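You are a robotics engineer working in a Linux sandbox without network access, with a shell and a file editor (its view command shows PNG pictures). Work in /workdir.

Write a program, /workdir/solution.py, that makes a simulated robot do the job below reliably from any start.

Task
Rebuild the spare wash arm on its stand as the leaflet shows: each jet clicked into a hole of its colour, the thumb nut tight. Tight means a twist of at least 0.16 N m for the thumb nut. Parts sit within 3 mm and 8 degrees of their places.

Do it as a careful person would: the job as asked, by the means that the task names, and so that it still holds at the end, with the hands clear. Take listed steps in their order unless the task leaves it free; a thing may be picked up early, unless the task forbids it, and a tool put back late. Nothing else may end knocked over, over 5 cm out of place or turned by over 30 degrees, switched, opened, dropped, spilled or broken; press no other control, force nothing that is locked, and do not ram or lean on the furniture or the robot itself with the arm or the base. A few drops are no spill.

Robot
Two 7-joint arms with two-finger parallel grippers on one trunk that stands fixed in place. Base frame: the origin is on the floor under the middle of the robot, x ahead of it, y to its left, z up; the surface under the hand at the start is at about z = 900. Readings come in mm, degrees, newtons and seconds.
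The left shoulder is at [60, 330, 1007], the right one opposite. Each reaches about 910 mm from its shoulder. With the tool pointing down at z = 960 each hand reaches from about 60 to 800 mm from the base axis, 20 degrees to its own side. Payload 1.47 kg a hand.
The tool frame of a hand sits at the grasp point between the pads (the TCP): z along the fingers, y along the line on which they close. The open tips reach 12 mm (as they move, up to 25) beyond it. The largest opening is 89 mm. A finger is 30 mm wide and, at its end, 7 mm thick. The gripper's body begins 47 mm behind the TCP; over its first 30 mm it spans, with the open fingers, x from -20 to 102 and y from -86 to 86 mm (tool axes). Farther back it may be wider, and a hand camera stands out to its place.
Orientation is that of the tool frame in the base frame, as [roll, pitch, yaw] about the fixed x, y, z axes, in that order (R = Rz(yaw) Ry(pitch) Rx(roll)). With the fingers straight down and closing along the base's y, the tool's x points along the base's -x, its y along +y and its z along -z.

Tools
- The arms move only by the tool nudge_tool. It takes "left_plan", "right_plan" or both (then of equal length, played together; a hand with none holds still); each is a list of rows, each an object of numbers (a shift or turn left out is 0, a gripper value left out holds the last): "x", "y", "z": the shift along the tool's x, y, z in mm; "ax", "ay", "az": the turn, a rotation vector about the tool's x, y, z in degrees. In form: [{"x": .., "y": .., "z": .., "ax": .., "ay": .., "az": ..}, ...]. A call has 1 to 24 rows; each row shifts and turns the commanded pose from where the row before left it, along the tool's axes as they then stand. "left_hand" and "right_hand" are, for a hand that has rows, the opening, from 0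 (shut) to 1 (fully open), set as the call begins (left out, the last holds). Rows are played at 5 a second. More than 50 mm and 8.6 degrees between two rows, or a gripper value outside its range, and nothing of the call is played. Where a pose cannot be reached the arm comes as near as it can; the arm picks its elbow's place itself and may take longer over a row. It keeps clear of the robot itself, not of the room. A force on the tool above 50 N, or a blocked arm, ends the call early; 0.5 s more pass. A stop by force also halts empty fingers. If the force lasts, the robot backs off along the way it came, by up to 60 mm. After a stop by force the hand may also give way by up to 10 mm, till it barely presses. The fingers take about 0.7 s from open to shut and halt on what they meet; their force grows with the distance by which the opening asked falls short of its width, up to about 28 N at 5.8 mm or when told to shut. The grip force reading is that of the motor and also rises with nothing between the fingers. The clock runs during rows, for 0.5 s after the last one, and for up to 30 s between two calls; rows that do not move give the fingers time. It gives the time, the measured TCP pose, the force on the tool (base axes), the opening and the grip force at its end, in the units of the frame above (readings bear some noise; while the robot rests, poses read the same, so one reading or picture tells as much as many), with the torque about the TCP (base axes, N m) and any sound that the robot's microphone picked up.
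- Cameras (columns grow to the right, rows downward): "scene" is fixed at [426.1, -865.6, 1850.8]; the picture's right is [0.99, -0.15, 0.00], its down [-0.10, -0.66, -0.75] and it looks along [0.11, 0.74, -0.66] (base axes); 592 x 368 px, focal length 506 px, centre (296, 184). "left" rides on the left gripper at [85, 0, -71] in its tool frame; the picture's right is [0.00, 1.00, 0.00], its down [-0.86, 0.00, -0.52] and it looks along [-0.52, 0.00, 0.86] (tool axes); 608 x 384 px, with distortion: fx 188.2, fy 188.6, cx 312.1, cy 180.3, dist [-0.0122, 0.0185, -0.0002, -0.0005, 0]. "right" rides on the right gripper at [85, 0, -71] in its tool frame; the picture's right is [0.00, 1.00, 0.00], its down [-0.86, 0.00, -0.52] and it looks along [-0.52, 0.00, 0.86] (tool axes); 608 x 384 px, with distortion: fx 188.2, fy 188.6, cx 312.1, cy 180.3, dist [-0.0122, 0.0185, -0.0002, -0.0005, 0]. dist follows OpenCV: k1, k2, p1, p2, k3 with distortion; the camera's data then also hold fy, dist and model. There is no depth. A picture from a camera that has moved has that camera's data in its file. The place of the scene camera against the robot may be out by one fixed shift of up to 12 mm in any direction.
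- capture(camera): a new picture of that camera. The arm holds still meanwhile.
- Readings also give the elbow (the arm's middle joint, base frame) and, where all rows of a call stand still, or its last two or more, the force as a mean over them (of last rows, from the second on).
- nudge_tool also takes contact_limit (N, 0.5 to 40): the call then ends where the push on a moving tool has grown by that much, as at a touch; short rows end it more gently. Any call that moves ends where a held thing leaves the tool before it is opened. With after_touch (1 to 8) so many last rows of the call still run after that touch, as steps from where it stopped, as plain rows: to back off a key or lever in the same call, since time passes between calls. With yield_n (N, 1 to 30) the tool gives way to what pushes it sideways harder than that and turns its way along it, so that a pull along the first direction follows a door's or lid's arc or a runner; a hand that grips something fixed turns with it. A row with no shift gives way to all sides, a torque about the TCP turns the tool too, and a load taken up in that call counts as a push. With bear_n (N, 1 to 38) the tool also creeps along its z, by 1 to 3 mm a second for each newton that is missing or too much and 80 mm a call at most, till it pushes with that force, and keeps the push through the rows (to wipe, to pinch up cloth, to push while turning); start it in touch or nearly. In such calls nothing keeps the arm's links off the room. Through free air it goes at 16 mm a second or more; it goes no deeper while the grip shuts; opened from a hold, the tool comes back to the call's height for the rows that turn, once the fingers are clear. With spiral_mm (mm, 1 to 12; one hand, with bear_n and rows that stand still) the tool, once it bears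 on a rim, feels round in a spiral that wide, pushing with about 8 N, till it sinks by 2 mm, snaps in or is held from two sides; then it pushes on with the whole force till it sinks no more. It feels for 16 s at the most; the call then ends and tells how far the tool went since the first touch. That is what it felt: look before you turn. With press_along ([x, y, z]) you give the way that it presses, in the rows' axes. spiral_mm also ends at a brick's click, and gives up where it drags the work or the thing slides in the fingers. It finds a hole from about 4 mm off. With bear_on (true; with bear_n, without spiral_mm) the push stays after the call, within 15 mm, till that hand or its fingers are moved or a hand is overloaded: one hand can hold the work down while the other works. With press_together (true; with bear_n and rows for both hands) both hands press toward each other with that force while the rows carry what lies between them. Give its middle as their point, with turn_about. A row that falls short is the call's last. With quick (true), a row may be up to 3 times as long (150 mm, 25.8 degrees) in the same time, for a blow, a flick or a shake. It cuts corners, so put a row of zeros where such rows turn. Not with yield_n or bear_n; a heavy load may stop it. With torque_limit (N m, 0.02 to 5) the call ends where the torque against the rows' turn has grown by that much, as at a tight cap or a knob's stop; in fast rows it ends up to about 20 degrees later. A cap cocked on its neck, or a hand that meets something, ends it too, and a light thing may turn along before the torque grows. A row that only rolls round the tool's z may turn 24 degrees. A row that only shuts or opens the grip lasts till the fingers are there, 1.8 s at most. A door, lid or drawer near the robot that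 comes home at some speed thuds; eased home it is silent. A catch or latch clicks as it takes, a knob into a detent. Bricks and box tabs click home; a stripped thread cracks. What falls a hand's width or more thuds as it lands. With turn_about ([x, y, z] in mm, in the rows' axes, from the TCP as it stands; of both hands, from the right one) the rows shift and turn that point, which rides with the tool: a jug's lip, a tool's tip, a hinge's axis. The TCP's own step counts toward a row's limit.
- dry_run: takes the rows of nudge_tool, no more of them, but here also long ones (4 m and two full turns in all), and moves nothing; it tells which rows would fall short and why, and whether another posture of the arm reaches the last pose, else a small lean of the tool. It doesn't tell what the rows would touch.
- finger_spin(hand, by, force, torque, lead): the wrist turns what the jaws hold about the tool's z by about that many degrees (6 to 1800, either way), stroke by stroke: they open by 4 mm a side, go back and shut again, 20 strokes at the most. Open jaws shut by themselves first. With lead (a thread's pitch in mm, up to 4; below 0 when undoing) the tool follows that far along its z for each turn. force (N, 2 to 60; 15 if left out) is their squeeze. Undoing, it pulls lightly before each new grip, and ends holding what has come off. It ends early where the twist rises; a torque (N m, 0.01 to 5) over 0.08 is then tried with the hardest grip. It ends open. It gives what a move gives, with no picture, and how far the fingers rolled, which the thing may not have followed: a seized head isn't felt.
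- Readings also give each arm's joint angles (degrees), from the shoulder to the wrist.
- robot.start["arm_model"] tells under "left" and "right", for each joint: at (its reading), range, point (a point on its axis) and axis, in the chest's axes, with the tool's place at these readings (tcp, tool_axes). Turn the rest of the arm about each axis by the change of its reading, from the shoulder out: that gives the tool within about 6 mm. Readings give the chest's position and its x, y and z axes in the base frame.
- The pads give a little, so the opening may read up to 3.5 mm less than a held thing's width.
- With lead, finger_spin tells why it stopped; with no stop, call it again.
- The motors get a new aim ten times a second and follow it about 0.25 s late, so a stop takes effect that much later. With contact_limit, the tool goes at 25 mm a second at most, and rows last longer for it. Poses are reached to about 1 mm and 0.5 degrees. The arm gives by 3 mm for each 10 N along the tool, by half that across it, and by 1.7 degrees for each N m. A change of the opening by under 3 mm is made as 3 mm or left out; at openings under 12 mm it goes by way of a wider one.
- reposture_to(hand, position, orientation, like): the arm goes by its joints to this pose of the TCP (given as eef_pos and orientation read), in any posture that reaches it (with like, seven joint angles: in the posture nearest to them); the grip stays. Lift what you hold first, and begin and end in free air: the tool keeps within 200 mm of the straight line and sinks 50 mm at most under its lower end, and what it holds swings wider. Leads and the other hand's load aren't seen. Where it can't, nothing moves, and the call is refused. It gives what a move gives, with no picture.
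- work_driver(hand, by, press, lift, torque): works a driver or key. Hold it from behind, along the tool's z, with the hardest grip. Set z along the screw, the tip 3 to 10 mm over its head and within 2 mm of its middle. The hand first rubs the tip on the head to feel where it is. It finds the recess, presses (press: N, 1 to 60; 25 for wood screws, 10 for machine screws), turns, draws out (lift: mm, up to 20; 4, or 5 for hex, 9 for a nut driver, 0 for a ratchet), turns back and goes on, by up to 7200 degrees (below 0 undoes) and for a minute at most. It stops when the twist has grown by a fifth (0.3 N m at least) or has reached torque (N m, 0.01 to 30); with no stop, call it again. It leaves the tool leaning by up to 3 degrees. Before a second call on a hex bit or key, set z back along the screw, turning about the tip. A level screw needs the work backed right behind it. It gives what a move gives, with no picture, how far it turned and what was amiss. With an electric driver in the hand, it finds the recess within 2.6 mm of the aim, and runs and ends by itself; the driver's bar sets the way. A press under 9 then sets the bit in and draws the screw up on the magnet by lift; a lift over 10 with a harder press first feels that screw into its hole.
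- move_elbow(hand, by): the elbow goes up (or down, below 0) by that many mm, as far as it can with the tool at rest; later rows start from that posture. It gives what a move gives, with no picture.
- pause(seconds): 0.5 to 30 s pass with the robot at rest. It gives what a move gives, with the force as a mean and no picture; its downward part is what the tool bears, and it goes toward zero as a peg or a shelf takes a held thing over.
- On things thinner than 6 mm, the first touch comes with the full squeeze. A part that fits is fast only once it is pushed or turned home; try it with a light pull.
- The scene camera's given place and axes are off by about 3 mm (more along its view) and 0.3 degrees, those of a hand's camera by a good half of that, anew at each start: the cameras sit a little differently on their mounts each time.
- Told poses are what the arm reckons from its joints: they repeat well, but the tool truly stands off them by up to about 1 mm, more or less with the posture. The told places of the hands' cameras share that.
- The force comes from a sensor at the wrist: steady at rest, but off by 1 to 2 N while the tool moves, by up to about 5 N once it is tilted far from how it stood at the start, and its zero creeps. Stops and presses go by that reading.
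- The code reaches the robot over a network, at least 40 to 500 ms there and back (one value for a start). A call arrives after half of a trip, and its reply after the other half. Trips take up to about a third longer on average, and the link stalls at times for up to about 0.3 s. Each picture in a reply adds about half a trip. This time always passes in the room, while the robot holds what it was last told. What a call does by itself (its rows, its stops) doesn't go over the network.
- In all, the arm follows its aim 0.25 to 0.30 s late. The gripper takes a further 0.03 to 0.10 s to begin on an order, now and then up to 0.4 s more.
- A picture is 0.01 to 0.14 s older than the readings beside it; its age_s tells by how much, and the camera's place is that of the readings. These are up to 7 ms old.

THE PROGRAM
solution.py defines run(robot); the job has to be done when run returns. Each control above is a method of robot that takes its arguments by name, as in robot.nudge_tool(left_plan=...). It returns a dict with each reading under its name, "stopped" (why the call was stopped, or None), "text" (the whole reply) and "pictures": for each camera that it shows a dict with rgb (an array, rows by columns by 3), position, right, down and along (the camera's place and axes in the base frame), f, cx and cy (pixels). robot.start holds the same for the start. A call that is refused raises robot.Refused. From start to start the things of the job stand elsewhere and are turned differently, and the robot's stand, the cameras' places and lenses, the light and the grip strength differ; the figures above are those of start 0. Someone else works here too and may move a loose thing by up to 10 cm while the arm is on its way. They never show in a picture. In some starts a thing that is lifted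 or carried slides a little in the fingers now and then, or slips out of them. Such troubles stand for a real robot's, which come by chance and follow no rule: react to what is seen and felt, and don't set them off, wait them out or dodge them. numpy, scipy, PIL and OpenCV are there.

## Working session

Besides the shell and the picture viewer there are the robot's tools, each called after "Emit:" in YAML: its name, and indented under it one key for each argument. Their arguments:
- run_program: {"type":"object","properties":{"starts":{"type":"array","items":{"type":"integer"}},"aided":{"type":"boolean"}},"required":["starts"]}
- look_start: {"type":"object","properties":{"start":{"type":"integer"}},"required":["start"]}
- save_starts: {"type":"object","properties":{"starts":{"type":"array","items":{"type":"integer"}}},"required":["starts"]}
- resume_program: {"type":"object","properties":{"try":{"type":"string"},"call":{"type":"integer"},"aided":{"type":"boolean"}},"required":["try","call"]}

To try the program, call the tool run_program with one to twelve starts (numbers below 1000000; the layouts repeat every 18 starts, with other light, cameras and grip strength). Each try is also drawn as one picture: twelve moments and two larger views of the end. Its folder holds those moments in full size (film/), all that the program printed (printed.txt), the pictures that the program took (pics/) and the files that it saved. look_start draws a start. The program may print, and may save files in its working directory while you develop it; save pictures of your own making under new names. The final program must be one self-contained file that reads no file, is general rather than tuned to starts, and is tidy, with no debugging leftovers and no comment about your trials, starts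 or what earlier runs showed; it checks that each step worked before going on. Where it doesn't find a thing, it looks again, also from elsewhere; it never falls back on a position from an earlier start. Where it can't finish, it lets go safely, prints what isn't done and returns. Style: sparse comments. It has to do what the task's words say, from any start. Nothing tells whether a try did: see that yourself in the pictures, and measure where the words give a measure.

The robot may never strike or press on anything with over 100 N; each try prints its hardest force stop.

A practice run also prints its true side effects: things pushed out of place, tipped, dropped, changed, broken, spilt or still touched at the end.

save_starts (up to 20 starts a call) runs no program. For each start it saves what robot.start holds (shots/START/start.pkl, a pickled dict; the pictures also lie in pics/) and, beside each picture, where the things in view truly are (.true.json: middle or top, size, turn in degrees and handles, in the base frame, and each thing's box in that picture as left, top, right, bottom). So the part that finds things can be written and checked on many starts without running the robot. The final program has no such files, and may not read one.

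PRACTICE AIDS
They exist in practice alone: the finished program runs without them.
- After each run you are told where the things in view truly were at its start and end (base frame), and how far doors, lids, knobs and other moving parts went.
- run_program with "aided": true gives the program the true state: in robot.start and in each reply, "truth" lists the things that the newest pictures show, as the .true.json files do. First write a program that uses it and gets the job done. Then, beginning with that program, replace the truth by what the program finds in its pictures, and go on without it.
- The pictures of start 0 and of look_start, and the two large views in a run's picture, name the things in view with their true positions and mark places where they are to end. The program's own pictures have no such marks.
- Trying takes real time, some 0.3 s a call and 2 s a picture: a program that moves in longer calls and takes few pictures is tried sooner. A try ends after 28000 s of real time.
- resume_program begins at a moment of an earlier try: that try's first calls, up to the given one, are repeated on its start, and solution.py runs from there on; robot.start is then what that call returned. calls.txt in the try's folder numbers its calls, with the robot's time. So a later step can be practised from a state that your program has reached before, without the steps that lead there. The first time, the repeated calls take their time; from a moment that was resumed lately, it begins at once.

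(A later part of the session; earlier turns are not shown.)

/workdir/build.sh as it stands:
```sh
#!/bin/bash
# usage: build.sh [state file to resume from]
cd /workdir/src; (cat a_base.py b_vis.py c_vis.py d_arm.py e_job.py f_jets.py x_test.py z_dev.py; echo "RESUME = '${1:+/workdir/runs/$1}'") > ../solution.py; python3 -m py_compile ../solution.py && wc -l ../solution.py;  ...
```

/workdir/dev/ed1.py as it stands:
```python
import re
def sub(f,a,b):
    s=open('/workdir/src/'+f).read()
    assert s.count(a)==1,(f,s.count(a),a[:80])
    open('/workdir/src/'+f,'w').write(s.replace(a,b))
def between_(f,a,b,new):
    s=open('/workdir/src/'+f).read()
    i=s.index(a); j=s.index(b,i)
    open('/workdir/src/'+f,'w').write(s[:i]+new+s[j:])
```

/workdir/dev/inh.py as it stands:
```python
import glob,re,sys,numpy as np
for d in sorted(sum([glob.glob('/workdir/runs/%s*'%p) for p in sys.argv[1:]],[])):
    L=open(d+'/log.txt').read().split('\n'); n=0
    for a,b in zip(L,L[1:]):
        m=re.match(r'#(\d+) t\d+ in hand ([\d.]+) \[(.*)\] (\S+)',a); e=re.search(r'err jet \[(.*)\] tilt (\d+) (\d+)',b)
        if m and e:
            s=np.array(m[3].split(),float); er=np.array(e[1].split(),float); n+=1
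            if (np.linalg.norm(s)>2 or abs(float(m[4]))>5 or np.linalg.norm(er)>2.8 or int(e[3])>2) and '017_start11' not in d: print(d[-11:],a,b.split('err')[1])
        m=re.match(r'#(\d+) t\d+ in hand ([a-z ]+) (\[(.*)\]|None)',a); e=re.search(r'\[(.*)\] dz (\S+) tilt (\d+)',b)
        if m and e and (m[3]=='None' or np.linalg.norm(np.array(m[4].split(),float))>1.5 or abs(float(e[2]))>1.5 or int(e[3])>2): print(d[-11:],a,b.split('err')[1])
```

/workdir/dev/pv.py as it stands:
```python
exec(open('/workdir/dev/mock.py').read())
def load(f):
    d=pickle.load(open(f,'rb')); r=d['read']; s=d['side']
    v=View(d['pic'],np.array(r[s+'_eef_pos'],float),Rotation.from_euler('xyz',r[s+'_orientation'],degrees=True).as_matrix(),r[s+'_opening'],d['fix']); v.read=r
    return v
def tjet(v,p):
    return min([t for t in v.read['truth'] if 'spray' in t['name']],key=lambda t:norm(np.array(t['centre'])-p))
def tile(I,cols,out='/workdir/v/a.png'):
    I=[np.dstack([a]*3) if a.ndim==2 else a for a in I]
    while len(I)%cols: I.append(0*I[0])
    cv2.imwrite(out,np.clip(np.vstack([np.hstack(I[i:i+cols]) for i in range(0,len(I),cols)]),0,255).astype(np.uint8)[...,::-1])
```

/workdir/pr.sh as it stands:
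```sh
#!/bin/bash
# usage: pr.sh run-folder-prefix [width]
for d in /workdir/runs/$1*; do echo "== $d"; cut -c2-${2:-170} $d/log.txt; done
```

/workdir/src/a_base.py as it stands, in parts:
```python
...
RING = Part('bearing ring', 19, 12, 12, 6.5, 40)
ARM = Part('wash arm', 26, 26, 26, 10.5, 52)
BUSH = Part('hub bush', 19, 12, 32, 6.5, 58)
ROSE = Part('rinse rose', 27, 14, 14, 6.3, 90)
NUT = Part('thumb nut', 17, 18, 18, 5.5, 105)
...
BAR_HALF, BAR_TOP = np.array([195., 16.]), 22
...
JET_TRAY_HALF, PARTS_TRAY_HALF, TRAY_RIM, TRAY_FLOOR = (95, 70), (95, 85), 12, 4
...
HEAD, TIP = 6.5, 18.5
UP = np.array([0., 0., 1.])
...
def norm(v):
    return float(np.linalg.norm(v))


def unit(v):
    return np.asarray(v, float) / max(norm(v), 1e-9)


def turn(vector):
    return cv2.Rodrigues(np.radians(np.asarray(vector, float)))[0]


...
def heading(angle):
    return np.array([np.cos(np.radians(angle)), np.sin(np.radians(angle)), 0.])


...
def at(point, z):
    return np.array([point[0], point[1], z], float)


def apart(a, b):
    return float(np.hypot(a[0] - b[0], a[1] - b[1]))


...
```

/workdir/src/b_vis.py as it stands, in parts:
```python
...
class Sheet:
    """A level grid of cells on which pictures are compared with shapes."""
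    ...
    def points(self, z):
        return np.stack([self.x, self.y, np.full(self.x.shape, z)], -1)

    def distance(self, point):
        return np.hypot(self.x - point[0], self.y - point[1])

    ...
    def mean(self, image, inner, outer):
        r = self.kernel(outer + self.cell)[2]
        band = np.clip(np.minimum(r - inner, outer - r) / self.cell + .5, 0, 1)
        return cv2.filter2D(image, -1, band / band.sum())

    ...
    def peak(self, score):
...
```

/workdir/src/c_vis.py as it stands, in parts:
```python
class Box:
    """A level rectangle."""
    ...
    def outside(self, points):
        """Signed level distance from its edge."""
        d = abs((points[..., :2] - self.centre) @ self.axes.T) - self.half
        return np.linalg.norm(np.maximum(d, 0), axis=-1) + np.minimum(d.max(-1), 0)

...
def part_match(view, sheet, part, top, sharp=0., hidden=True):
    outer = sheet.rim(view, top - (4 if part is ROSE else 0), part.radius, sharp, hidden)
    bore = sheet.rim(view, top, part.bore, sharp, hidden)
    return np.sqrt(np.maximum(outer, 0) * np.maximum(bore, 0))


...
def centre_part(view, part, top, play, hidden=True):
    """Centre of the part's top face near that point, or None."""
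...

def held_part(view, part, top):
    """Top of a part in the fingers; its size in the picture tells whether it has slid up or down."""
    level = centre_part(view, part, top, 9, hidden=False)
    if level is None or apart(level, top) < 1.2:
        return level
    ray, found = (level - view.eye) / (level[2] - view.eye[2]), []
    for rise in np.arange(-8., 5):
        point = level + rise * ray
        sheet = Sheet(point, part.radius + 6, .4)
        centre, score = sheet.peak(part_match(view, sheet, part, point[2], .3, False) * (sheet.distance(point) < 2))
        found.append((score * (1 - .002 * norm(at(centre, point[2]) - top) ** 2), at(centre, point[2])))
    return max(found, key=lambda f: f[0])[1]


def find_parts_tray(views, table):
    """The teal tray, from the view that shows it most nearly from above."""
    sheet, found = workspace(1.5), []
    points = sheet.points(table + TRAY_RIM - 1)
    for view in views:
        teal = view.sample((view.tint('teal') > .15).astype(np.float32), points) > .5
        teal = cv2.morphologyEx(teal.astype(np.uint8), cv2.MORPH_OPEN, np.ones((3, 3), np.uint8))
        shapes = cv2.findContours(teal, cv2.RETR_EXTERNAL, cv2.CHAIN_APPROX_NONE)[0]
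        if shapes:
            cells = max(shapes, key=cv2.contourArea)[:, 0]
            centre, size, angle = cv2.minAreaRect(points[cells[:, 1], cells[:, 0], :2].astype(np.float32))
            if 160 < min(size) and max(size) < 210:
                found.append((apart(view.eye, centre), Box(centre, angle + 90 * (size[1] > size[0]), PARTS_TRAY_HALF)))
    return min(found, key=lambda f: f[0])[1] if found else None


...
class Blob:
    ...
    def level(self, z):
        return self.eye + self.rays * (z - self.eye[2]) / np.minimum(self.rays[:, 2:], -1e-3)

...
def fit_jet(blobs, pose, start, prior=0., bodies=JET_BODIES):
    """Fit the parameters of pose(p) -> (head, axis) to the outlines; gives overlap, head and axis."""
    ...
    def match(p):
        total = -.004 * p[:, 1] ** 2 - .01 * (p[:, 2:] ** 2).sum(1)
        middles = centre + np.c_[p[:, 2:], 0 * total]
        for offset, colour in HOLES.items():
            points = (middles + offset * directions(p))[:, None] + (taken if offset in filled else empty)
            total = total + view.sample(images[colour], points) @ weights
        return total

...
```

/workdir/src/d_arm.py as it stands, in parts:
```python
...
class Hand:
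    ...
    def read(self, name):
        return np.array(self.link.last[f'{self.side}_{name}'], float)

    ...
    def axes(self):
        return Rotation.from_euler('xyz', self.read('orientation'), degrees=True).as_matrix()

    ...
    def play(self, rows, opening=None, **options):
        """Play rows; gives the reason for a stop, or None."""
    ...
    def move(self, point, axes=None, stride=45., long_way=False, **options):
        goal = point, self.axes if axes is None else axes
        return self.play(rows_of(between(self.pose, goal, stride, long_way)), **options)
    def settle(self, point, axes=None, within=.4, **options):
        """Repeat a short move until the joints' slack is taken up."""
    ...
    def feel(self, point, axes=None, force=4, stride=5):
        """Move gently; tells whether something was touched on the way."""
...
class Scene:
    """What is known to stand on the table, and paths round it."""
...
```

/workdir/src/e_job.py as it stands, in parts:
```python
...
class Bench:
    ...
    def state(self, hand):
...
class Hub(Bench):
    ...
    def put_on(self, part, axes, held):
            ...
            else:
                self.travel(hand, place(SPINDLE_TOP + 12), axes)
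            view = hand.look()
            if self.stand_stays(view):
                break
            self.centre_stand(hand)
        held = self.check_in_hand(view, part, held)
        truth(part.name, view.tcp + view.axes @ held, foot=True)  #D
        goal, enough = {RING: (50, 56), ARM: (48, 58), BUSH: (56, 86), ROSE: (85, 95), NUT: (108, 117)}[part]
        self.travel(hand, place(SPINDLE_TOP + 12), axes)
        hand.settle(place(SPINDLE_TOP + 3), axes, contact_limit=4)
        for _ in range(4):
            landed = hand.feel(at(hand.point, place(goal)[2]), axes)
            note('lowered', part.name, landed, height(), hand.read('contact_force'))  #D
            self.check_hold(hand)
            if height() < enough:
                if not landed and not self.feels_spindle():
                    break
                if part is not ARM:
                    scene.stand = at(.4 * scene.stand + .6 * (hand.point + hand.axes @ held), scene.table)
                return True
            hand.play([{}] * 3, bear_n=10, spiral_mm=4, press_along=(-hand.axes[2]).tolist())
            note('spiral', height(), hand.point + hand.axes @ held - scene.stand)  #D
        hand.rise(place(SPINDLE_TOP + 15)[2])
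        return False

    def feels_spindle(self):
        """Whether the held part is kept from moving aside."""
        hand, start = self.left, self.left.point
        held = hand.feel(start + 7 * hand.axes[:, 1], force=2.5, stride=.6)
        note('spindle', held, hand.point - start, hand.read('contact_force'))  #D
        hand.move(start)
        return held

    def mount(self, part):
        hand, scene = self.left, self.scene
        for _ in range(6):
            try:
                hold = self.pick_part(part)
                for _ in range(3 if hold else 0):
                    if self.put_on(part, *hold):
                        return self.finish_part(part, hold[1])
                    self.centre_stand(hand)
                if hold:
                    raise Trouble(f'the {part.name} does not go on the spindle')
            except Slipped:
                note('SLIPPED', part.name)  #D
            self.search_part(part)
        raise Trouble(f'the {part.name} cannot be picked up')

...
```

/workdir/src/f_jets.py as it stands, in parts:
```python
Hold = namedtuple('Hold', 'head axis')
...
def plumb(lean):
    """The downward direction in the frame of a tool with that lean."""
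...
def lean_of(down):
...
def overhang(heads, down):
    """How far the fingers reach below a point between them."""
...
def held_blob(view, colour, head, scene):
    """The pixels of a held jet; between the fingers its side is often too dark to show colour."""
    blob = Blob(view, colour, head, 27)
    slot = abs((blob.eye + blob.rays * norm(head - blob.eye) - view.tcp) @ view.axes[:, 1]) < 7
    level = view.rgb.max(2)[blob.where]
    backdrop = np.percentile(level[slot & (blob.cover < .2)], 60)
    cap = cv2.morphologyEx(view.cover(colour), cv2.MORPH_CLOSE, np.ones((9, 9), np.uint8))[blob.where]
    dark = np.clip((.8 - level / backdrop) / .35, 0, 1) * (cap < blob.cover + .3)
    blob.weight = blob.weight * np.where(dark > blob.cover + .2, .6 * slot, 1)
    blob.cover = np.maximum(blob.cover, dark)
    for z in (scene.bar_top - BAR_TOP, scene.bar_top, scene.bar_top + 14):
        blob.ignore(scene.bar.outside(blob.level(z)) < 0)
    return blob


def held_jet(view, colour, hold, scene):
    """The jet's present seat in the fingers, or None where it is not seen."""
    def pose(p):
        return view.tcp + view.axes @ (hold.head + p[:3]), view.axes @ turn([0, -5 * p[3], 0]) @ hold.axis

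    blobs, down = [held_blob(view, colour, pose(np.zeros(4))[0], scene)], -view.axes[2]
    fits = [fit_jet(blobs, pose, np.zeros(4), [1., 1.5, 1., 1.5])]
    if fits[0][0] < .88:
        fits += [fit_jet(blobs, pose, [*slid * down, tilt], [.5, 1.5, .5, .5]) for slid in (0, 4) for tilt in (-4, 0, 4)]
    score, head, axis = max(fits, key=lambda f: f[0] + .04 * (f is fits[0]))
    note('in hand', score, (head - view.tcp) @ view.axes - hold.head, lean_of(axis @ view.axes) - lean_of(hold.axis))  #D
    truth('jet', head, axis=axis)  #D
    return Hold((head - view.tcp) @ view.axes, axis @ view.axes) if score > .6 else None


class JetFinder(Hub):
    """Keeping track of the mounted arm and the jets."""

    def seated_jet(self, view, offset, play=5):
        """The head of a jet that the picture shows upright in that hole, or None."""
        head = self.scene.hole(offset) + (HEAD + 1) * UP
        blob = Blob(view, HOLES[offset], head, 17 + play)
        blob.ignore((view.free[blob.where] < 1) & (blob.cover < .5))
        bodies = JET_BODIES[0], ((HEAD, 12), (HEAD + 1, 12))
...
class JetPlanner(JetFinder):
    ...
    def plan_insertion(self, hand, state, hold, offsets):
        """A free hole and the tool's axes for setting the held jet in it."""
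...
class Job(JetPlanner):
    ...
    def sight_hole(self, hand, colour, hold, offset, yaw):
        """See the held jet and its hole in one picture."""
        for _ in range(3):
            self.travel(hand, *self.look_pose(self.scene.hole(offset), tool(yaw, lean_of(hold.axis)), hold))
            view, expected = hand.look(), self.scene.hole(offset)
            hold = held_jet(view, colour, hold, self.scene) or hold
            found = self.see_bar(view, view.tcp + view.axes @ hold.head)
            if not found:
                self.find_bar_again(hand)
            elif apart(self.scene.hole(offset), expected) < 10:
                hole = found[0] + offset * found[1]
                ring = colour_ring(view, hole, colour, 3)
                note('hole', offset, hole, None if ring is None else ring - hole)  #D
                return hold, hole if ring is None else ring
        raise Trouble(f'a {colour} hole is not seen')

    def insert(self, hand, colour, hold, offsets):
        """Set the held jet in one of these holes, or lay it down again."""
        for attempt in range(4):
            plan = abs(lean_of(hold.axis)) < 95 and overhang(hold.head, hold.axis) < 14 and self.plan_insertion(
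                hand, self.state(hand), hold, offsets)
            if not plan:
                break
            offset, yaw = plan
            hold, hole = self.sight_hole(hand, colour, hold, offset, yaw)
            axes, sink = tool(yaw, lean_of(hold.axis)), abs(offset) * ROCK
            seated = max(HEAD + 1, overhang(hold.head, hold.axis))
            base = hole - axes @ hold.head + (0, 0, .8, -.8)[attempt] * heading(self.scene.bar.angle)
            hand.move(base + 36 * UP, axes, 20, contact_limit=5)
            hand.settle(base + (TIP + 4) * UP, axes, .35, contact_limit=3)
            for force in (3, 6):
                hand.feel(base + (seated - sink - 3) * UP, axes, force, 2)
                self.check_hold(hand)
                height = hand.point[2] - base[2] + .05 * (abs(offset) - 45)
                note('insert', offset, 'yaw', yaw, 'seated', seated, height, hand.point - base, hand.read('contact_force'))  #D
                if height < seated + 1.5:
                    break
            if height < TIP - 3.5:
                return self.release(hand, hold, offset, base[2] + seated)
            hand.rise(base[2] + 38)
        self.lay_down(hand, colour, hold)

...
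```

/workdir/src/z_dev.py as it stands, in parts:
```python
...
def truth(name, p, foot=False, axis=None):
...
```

```bash
cd /workdir; python3 dev/inh.py 016 017; ./pr.sh 017_start25 150 | grep -B7 LOST | cut -c1-140; ./pr.sh 017_start14 150 | grep -B5 LOST
```

```text
/016_start1 #576 t932 in hand 0.92 [0.3 0.6 0.2] 4.09  jet [ 1.6 -0.4 0.3] tilt 4 9
/016_start1 #587 t950 in hand 0.93 [-0.1 -0.5 -0.3] 3.1  jet [ 0.9 -0.4 0.2] tilt 3 5
/016_start2 #82 t168 in hand wash arm [-0.3 -0.4 0. ]  spare wash [0.6 0.6] dz 2.11 tilt 0
/016_start4 #80 t155 in hand wash arm [ 0.1 -1.  0. ]  spare wash [ 0.8 -0.4] dz 1.81 tilt 0
/016_start4 #501 t871 in hand 0.63 [-1.9 -2.4 1.5] 28.53  jet [-2.7 0.7 -0.7] tilt 29 0
/016_start5 #77 t169 in hand wash arm [ 0.2 1.1 -4. ]  spare wash [0.6 1.2] dz 0.8 tilt 0
017_start13 #91 t173 in hand wash arm None  spare wash [0.1 0.8] dz 0.0 tilt 0
017_start13 #333 t638 in hand 0.81 [-0.2 -0.3 0.3] 0.99  jet [-0.1 0.6 1.7] tilt 1 4
017_start14 #83 t151 in hand wash arm [ 0.1 -0.3 0. ]  spare wash [ 0.6 -0.2] dz 1.8 tilt 0
017_start20 #76 t157 in hand wash arm [ 0.2 -0.9 0. ]  spare wash [ 0.4 -0.6] dz 1.89 tilt 0
017_start21 #78 t145 in hand wash arm [ 0. -0.2 0. ]  spare wash [ 0.2 -0.5] dz 1.9 tilt 1
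017_start23 #436 t686 in hand 0.92 [0.3 0.3 0.3] -0.12  jet [ 1.3 -0.7 0.2] tilt 1 4
017_start25 #77 t138 in hand wash arm [-0. -0. 0.]  spare wash [ 0.1 -0.3] dz 1.8 tilt 1
/017_start6 #82 t149 in hand wash arm [ 0.4 -1.  0. ]  spare wash [ 0.5 -1.2] dz 1.99 tilt 1
/017_start8 #93 t162 in hand wash arm [ 1.9 -3. -5. ]  spare wash [ 2.1 -2.8] dz 2.5 tilt 0
252 t418 unwind right [424.6 -87.6 970.9] [ 60.3 -6.8 -25.6 123.1 -3.5 62.9  6.8]
254 t422 unwound [ 15.4 -29.5  1.2 123.9  0.1 70.7  1.5]
260 t428    err jet [-0.3 -2.4 -1.3] tilt 92 93
260 t428 grasp blue [ 580.1 -213.2 915.6] 18 yaw 104.29 lean 46.7 -45.0 [-12.5  0.  21. ]
265 t438 over jet 0.94 [-0.  1.1 0. ]
265 t438    err jet [-0.3 -1.2 -1.3] tilt 92 93
270 t444 took True [ 0.5 -1.5 2.2] 27.5 [ 0.6 -1.1 0.6]
272 t446 LOST blue [ 580.1 -212.1 915.6]
--
547 t824    > nudge_tool  [heard: snap]
548 t825    > nudge_tool  [heard: snap]
548 t825 bear [23.2 28.5] [24.9 25.1] [3.7 5.5] [[-4.3 -2.8] [-8.4 4.4]]
549 t827 pressed [-135 135] 6 6 0.87
559 t839    err jet [-0.7 -1.  0.7] tilt 169 180
559 t839 grasp red [ 453.5 -162.1 906.9] 18 yaw -1.23 lean -33.62 135.0 [10. -0. 20.2]
562 t843 over jet 0.73 [11.1 0.4 0. ]
562 t843 LOST red [ 453.5 -162.1 906.9]
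240 t420 unwind right [ 493.4 -240.2 1095.4] [ 47.4 -33. -26.2 133.4 -32.8 50.7 36.8]
242 t424 unwound [ 15.4 -29.5  1.1 123.9  0.  70.5  1.4]
248 t432    err jet [ 0.2 -0.5 -0.2] tilt 90 90
248 t432 grasp blue [ 614.1 -146.4 908.8] 25 yaw 30.95 lean 0.0 -90.0 [-10.  -6.  19.4]
251 t436 over jet 0.24 [-5.3 -2.7 0. ]
251 t436 LOST blue [ 614.1 -146.4 908.8]
```

```bash
cd /workdir; cat > /tmp/e.py <<'E'
exec(open('/workdir/dev/ed1.py').read())
sub('f_jets.py','''    blob.weight = blob.weight * np.where(dark > blob.cover + .2, .6 * slot, 1)
''','''    if scene.block is not None:
        for z in (scene.table, scene.table + TRAY_RIM):
            slot &= abs(scene.block.outside(blob.level(z)) - 10) > 17
    blob.weight = blob.weight * np.where(dark > blob.cover + .2, .6 * slot, 1)
''')
E
python3 /tmp/e.py; cat > dev/b_hold.py <<'E'
exec(open('/workdir/dev/pv.py').read())
import re
note=lambda *a:None; truth=lambda *a,**k:None
def cases(prefixes=('016','017')):
    out=[]
    for d in sorted(sum([glob.glob('/workdir/runs/%s*'%p) for p in prefixes],[])):
        L=open(d+'/log.txt').read().split('\n'); k=0
        st=pickle.load(open(sorted(glob.glob(d+'/state*.pk'))[0],'rb'))
        for i,a in enumerate(L):
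            m=re.match(r'#\d+ t\d+ grasp (\w+) .* lean \S+ (\S+) \[(.*)\]',a)
            if m: colour,lean,head=m[1],float(m[2]),np.array(m[3].split(),float); first=True
            m=re.match(r'#(\d+) t\d+ in hand ([\d.]+) \[',a)
            if m and first and k<12:
                first=False; k+=1
                v=load(f'{d}/p{int(m[1]):03d}.pkl'); T={t['name']:t for t in v.read['truth']}
                hold=Hold(head,plumb(lean)); t=tjet(v,v.tcp+v.axes@head)
                sc=Scene(900); sc.mounted=[ARM]; sc.block=Box(*st['boxes']['block']); b=T.get('spare wash arm')
                if b is None: continue
                sc.bar=Box(b['centre'],b['yaw'],BAR_HALF)
                out.append((d[-11:]+'/'+m[1],v,colour,hold,sc,t))
    return out
if __name__=='__main__':
    C=cases(); print(len(C))
    R=[]
    for name,v,colour,hold,sc,t in C:
        h=held_jet(v,colour,hold,sc)
        if h is None: print(name,'none'); continue
        tilt=lean_of(h.axis)-lean_of(hold.axis)
        fw=unit(at(v.axes[:,0]+v.axes[:,2],0))
        e0=(v.tcp+v.axes@(hold.head+6*hold.axis)-t['centre']); e1=(v.tcp+v.axes@(h.head+6*h.axis)-t['centre'])
        R.append((lean_of(hold.axis),tilt,e0@fw,e1@fw,e0@v.axes[:,1],e1@v.axes[:,1],e0[2],e1[2]))
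        if abs(tilt)>5 or norm(e1[:2])>2.5: print(name,colour,round(lean_of(hold.axis)),'tilt',round(tilt),t['tilt'],e0.round(1),e1.round(1))
    R=np.array(R)
    for s in (R[:,0]<50,R[:,0]>=50): print(s.sum(),R[s].mean(0).round(2).tolist(),R[s].std(0).round(2).tolist())
E
python3 dev/b_hold.py
```

```text
128
/016_start4/501 yellow 80 tilt 29 0 [0.2 1.  0.9] [-3.   0.5 -0.5]
81 [30.56, 0.76, -0.39, -0.09, 0.09, 0.32, -0.01, -0.37] [2.83, 0.73, 0.53, 0.48, 0.63, 0.62, 0.59, 0.57]
47 [79.47, 0.2, 0.02, 0.14, 0.01, 0.06, 0.66, 0.43] [2.96, 4.5, 0.67, 0.78, 0.56, 0.77, 0.59, 0.53]
```

```bash
cd /workdir; cat > dev/b_hold2.py <<'E'
__name__='x'
exec(open('/workdir/dev/b_hold.py').read())
C=cases()[::3]+[c for c in cases(('016_start4',)) if '501' in c[0]]
def mk(trigger,tp,tilts):
    def f(view, colour, hold, scene):
        def pose(p):
            return view.tcp + view.axes @ (hold.head + p[:3]), view.axes @ turn([0, -5 * p[3], 0]) @ hold.axis
        blobs, down = [held_blob(view, colour, pose(np.zeros(4))[0], scene)], -view.axes[2]
        fits = [fit_jet(blobs, pose, np.zeros(4), [1., 1.5, 1., 3.])]
        if trigger(fits[0],pose(np.zeros(4))):
            fits += [fit_jet(blobs, pose, [*slid * down, tilt], [.5, 1.5, .5, tp]) for slid in (0, 3, 6) for tilt in tilts]
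        score, head, axis = max(fits, key=lambda f: f[0] + .04 * (f is fits[0]))
        return Hold((head - view.tcp) @ view.axes, axis @ view.axes) if score > .55 else None
    return f
V={'old':held_jet,
   'notilt':mk(lambda f,p:True,3.,(0,)),
   'trig':mk(lambda f,p:f[0]<.55 or norm(f[1]-p[0])>1.5,.5,(-3,0,3)),
   'trig2':mk(lambda f,p:f[0]<.55 or norm(f[1]-p[0])>1.5,2,(-3,0,3))}
for pn,pert in {'none':(0,0,0),'down3':(3,0,0),'down6':(6,0,0),'z3':(0,3,0),'rot15':(0,0,15),'rot-15':(0,0,-15),'d3rot10':(3,0,10)}.items():
    print(pn,end=' ')
    for vn,f in V.items():
        E={30:[],80:[]}
        for name,v,colour,hold,sc,t in C:
            if t['tilt']>2: continue
            down=-v.axes[2]
            prior=Hold(hold.head-pert[0]*down-[0,0,pert[1]],turn([0,pert[2],0])@hold.axis)
            h=f(v,colour,prior,sc) or prior
            d=(h.head+TIP*h.axis)-(hold.head+TIP*hold.axis); lat=norm(d-(d@hold.axis)*hold.axis)
            E[30 if lean_of(hold.axis)<50 else 80].append(lat)
        print('|',vn,*[f'{np.median(e):.1f}/{np.max(e):.1f}' for e in E.values()],end=' ')
    print(flush=True)
E
time python3 dev/b_hold2.py
```

```text
none | old 0.5/1.1 0.6/8.4 | notilt 0.7/1.0 0.5/1.9 | trig 0.7/1.0 0.5/1.9 | trig2 0.7/1.0 0.5/1.9 
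down3 | old 0.7/1.5 1.1/5.8 | notilt 0.9/1.6 1.1/1.7 | trig 0.9/1.6 1.1/1.7 | trig2 0.9/1.6 1.1/1.7 
down6 | old 1.1/2.1 2.1/3.1 | notilt 1.5/2.3 2.2/2.8 | trig 1.5/2.3 2.3/6.3 | trig2 1.5/2.3 2.3/4.3 
z3 | old 0.7/1.3 1.1/2.2 | notilt 0.7/1.4 1.1/2.1 | trig 0.7/1.4 1.1/2.1 | trig2 0.7/1.4 1.1/2.1 
rot15 | old 2.6/3.4 2.9/5.0 | notilt 4.2/4.9 4.0/5.6 | trig 4.2/4.9 4.0/5.6 | trig2 4.2/4.9 4.0/5.6 
rot-15 | old 3.8/5.4 0.8/12.4 | notilt 4.2/5.1 2.4/4.8 | trig 4.2/5.1 2.9/11.9 | trig2 4.2/5.1 2.9/8.8 
d3rot10 | old 2.3/3.9 1.3/3.6 | notilt 3.5/4.5 1.8/3.2 | trig 3.5/4.5 1.8/3.2 | trig2 3.5/4.5 1.8/3.1 
real	3m55.675s
user	3m53.264s
sys	0m0.274s
```

```bash
cd /workdir; cat > /tmp/e.py <<'E'
exec(open('/workdir/dev/ed1.py').read())
between_('f_jets.py','def held_jet(view','class JetFinder','''def held_jet(view, colour, hold, scene):
    """The jet's present seat in the fingers, where it may have slid."""
    head, axis = view.tcp + view.axes @ hold.head, view.axes @ hold.axis
    blobs = [held_blob(view, colour, head, scene)]
    fits = [fit_jet(blobs, lambda p: (head + view.axes @ p, axis), -slid * view.axes[2], [1., 1.5, 1.])
            for slid in (0, 3, 6, 9)]
    score, seen, _ = max(fits, key=lambda fit: fit[0] - .01 * norm(fit[1] - head))
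    note('in hand', score, (seen - head) @ view.axes, 0)  #D
    truth('jet', seen, axis=axis)  #D
    return Hold((seen - view.tcp) @ view.axes, hold.axis) if score > .55 else hold


''')
sub('f_jets.py','hold = held_jet(view, colour, hold, self.scene) or hold','hold = held_jet(view, colour, hold, self.scene)')
sub('f_jets.py','''        for attempt in range(4):
            plan = abs(lean_of(hold.axis)) < 95 and overhang(hold.head, hold.axis) < 14 and self.plan_insertion(
                hand, self.state(hand), hold, offsets)
''','''        for ahead in (0, 0, 2, -2):
            plan = overhang(hold.head, hold.axis) < 14 and self.plan_insertion(hand, self.state(hand), hold, offsets)
''')
sub('f_jets.py',"base = hole - axes @ hold.head + (0, 0, .8, -.8)[attempt] * heading(self.scene.bar.angle)","base = hole - axes @ hold.head + ahead * heading(yaw)")
between_('c_vis.py','def held_part(view','def find_parts_tray','''def held_part(view, part, top):
    """Top of a part in the fingers; its size in the picture tells whether it has slid up or down."""
    level = centre_part(view, part, top, 4, hidden=False)
    if level is not None and apart(level, top) < 1.2:
        return level
    found = []
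    for rise in np.arange(-10., 4):
        sheet = Sheet(top, part.radius + 10, .4)
        shift = sheet.points(top[2]) - top
        likely = 1 - .1 * (shift @ view.axes[:, 1]) ** 2 - .01 * sheet.distance(top) ** 2 - .001 * rise ** 2
        centre, score = sheet.peak(part_match(view, sheet, part, top[2] + rise, .3, False) * np.maximum(likely, 0))
        found.append((score, at(centre, top[2] + rise)))
    score, centre = max(found, key=lambda f: f[0])
    return centre if score > .25 else None


''')
between_('e_job.py','''                if not landed and not self.feels_spindle():''','''            hand.play([{}] * 3, bear_n=10''','''                if (part is ARM or not landed) and not self.feel_spindle():
                    break
                scene.stand = at(.4 * scene.stand + .6 * (hand.point + hand.axes @ held), scene.table)
                return True
''')
between_('e_job.py','    def feels_spindle','    def mount(self','''    def feel_spindle(self):
        """Centre the held part by touch; tells whether the spindle is in its bore."""
        hand = self.left
        hand.move(hand.point + 2 * UP)
        for way in (np.cross(UP, hand.axes[:, 1]), hand.axes[:, 1]):
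            start, ends = hand.point, []
            for side in (1, -1):
                if not hand.feel(start + 11 * side * way, force=2.5, stride=.8):
                    hand.move(start)
                    return False
                ends.append(hand.point)
                hand.move(start)
            note('spindle', ends[0] - start, ends[1] - start)  #D
            hand.settle(at(np.mean(ends, 0), start[2]), within=.6)
        hand.move(hand.point - 2 * UP)
        return True

''')
sub('e_job.py','ARM: (48, 58), BUSH: (56, 86)','ARM: (42, 75), BUSH: (56, 92)')
E
python3 /tmp/e.py; ./build.sh; cat > dev/b_part.py <<'E'
exec(open('/workdir/dev/pv.py').read())
import re
P={p.name:p for p in (RING,ARM,BUSH,ROSE,NUT)}; R={}
for d in sorted(glob.glob('/workdir/runs/01[67]_start*'))[::2]+['/workdir/runs/017_start8']:
    for l in open(d+'/log.txt'):
        m=re.match(r'#(\d+) t\d+ in hand (bearing ring|wash arm|hub bush|rinse rose|thumb nut)',l)
        if not m: continue
        v=load(f'{d}/p{int(m[1]):03d}.pkl'); part=P[m[2]]
        t=[t for t in v.read['truth'] if m[2] in t['name']][0]; top=at(t['centre'],t['centre'][2]+part.height/2)
        for k,sl in enumerate(([0,0,0],[0,0,3],[0,0,7],3*unit(at(v.axes[:,0],0)))):
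            s=held_part(v,part,top+sl)
            R.setdefault((m[2],k),[]).append([99,99] if s is None else [apart(s,top),s[2]-top[2]])
for k in sorted(R): a=np.array(R[k]); print(k,'xy',a[:,0].round(1),'z',a[:,1].round(0))
E
python3 dev/b_part.py
```

```text
2136 ../solution.py
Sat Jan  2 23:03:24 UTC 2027
('bearing ring', 0) xy [0.3 1.3 0.6 1.  1.1 1.1 0.4 1.  0.8 0.8] z [-2. -1.  0.  0.  0.  0.  0.  0.  0.  0.]
('bearing ring', 1) xy [0.3 1.3 0.7 0.1 1.1 1.1 0.1 0.1 0.7 0.7] z [-2. -1. -1. -1.  0. -1.  1. -1.  0.  0.]
('bearing ring', 2) xy [0.3 1.1 0.7 0.1 1.1 1.1 0.1 0.9 0.7 0.7] z [-2.  0. -1. -1.  0. -1.  1.  0.  0.  0.]
('bearing ring', 3) xy [0.9 1.3 0.6 1.1 1.9 0.9 0.2 1.  1.7 1.7] z [-1.  1.  0.  0.  1.  0.  1.  0.  1.  1.]
('hub bush', 0) xy [0.8 0.7 0.6 0.8 0.7 1.1 0.9 0.5 0.7 0.7] z [ 0.  0.  0.  0.  0.  0.  0. -1.  0.  0.]
('hub bush', 1) xy [0.7 0.9 0.5 0.8 0.6 1.1 0.8 0.5 0.7 0.7] z [-2. -1.  0. -1.  0. -1.  3. -1.  0.  0.]
('hub bush', 2) xy [0.2 0.5 0.5 0.6 0.6 0.9 0.4 0.5 0.7 0.7] z [-1.  0.  0.  0.  0.  0.  1. -1.  0.  0.]
('hub bush', 3) xy [0.2 0.9 0.6 1.2 1.4 1.7 0.3 1.5 1.7 1.7] z [-1.  1.  0.  1.  1.  1.  2.  0.  1.  1.]
('rinse rose', 0) xy [0.6 0.8 0.8 0.3 1.1 0.9 1.1 0.2] z [0. 0. 0. 0. 0. 0. 0. 0.]
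('rinse rose', 1) xy [0.7 0.7 1.  0.3 0.8 0.9 0.7 0.1] z [-1.  1. -1.  0.  0. -1.  3.  0.]
('rinse rose', 2) xy [0.5 0.7 1.  0.3 0.8 0.7 1.1 0.1] z [ 0.  1. -1.  0.  0.  0.  0.  0.]
('rinse rose', 3) xy [0.5 1.3 0.6 0.2 1.2 0.7 0.6 0.6] z [0. 2. 0. 0. 1. 0. 1. 1.]
('thumb nut', 0) xy [0.2 1.3 1.  0.8 0.6 0.4 0.9] z [-1.  0.  0. -2.  0.  0. -2.]
('thumb nut', 1) xy [0.2 1.3 1.  0.8 0.6 0.4 0.2] z [-1.  0.  0. -2.  0. -1. -1.]
('thumb nut', 2) xy [0.2 1.3 1.  0.5 0.6 0.3 0.2] z [-1.  0.  0. -1.  0.  0. -1.]
('thumb nut', 3) xy [2.4 2.4 2.6 1.6 1.7 0.4 2.4] z [1. 1. 2. 0. 1. 0. 1.]
('wash arm', 0) xy [1.2 1.  1.1 1.1 0.5 0.9 0.6 0.4 0.4 0.4] z [0. 0. 0. 0. 0. 0. 0. 0. 0. 0.]
('wash arm', 1) xy [1.2 0.4 1.1 0.4 0.4 0.4 0.  0.5 0.7 0.7] z [ 0.  3.  0. -2.  0. -1. -1. -1. -1. -1.]
('wash arm', 2) xy [1.2 1.3 1.1 0.4 0.4 0.4 0.  0.4 0.7 0.7] z [ 0. -1.  0. -2.  0. -1. -1.  0. -1. -1.]
('wash arm', 3) xy [1.3 0.8 1.9 0.4 1.4 0.5 0.7 0.8 4.  4. ] z [ 0.  0.  1. -1.  0. -1.  0.  0.  3.  3.]
```

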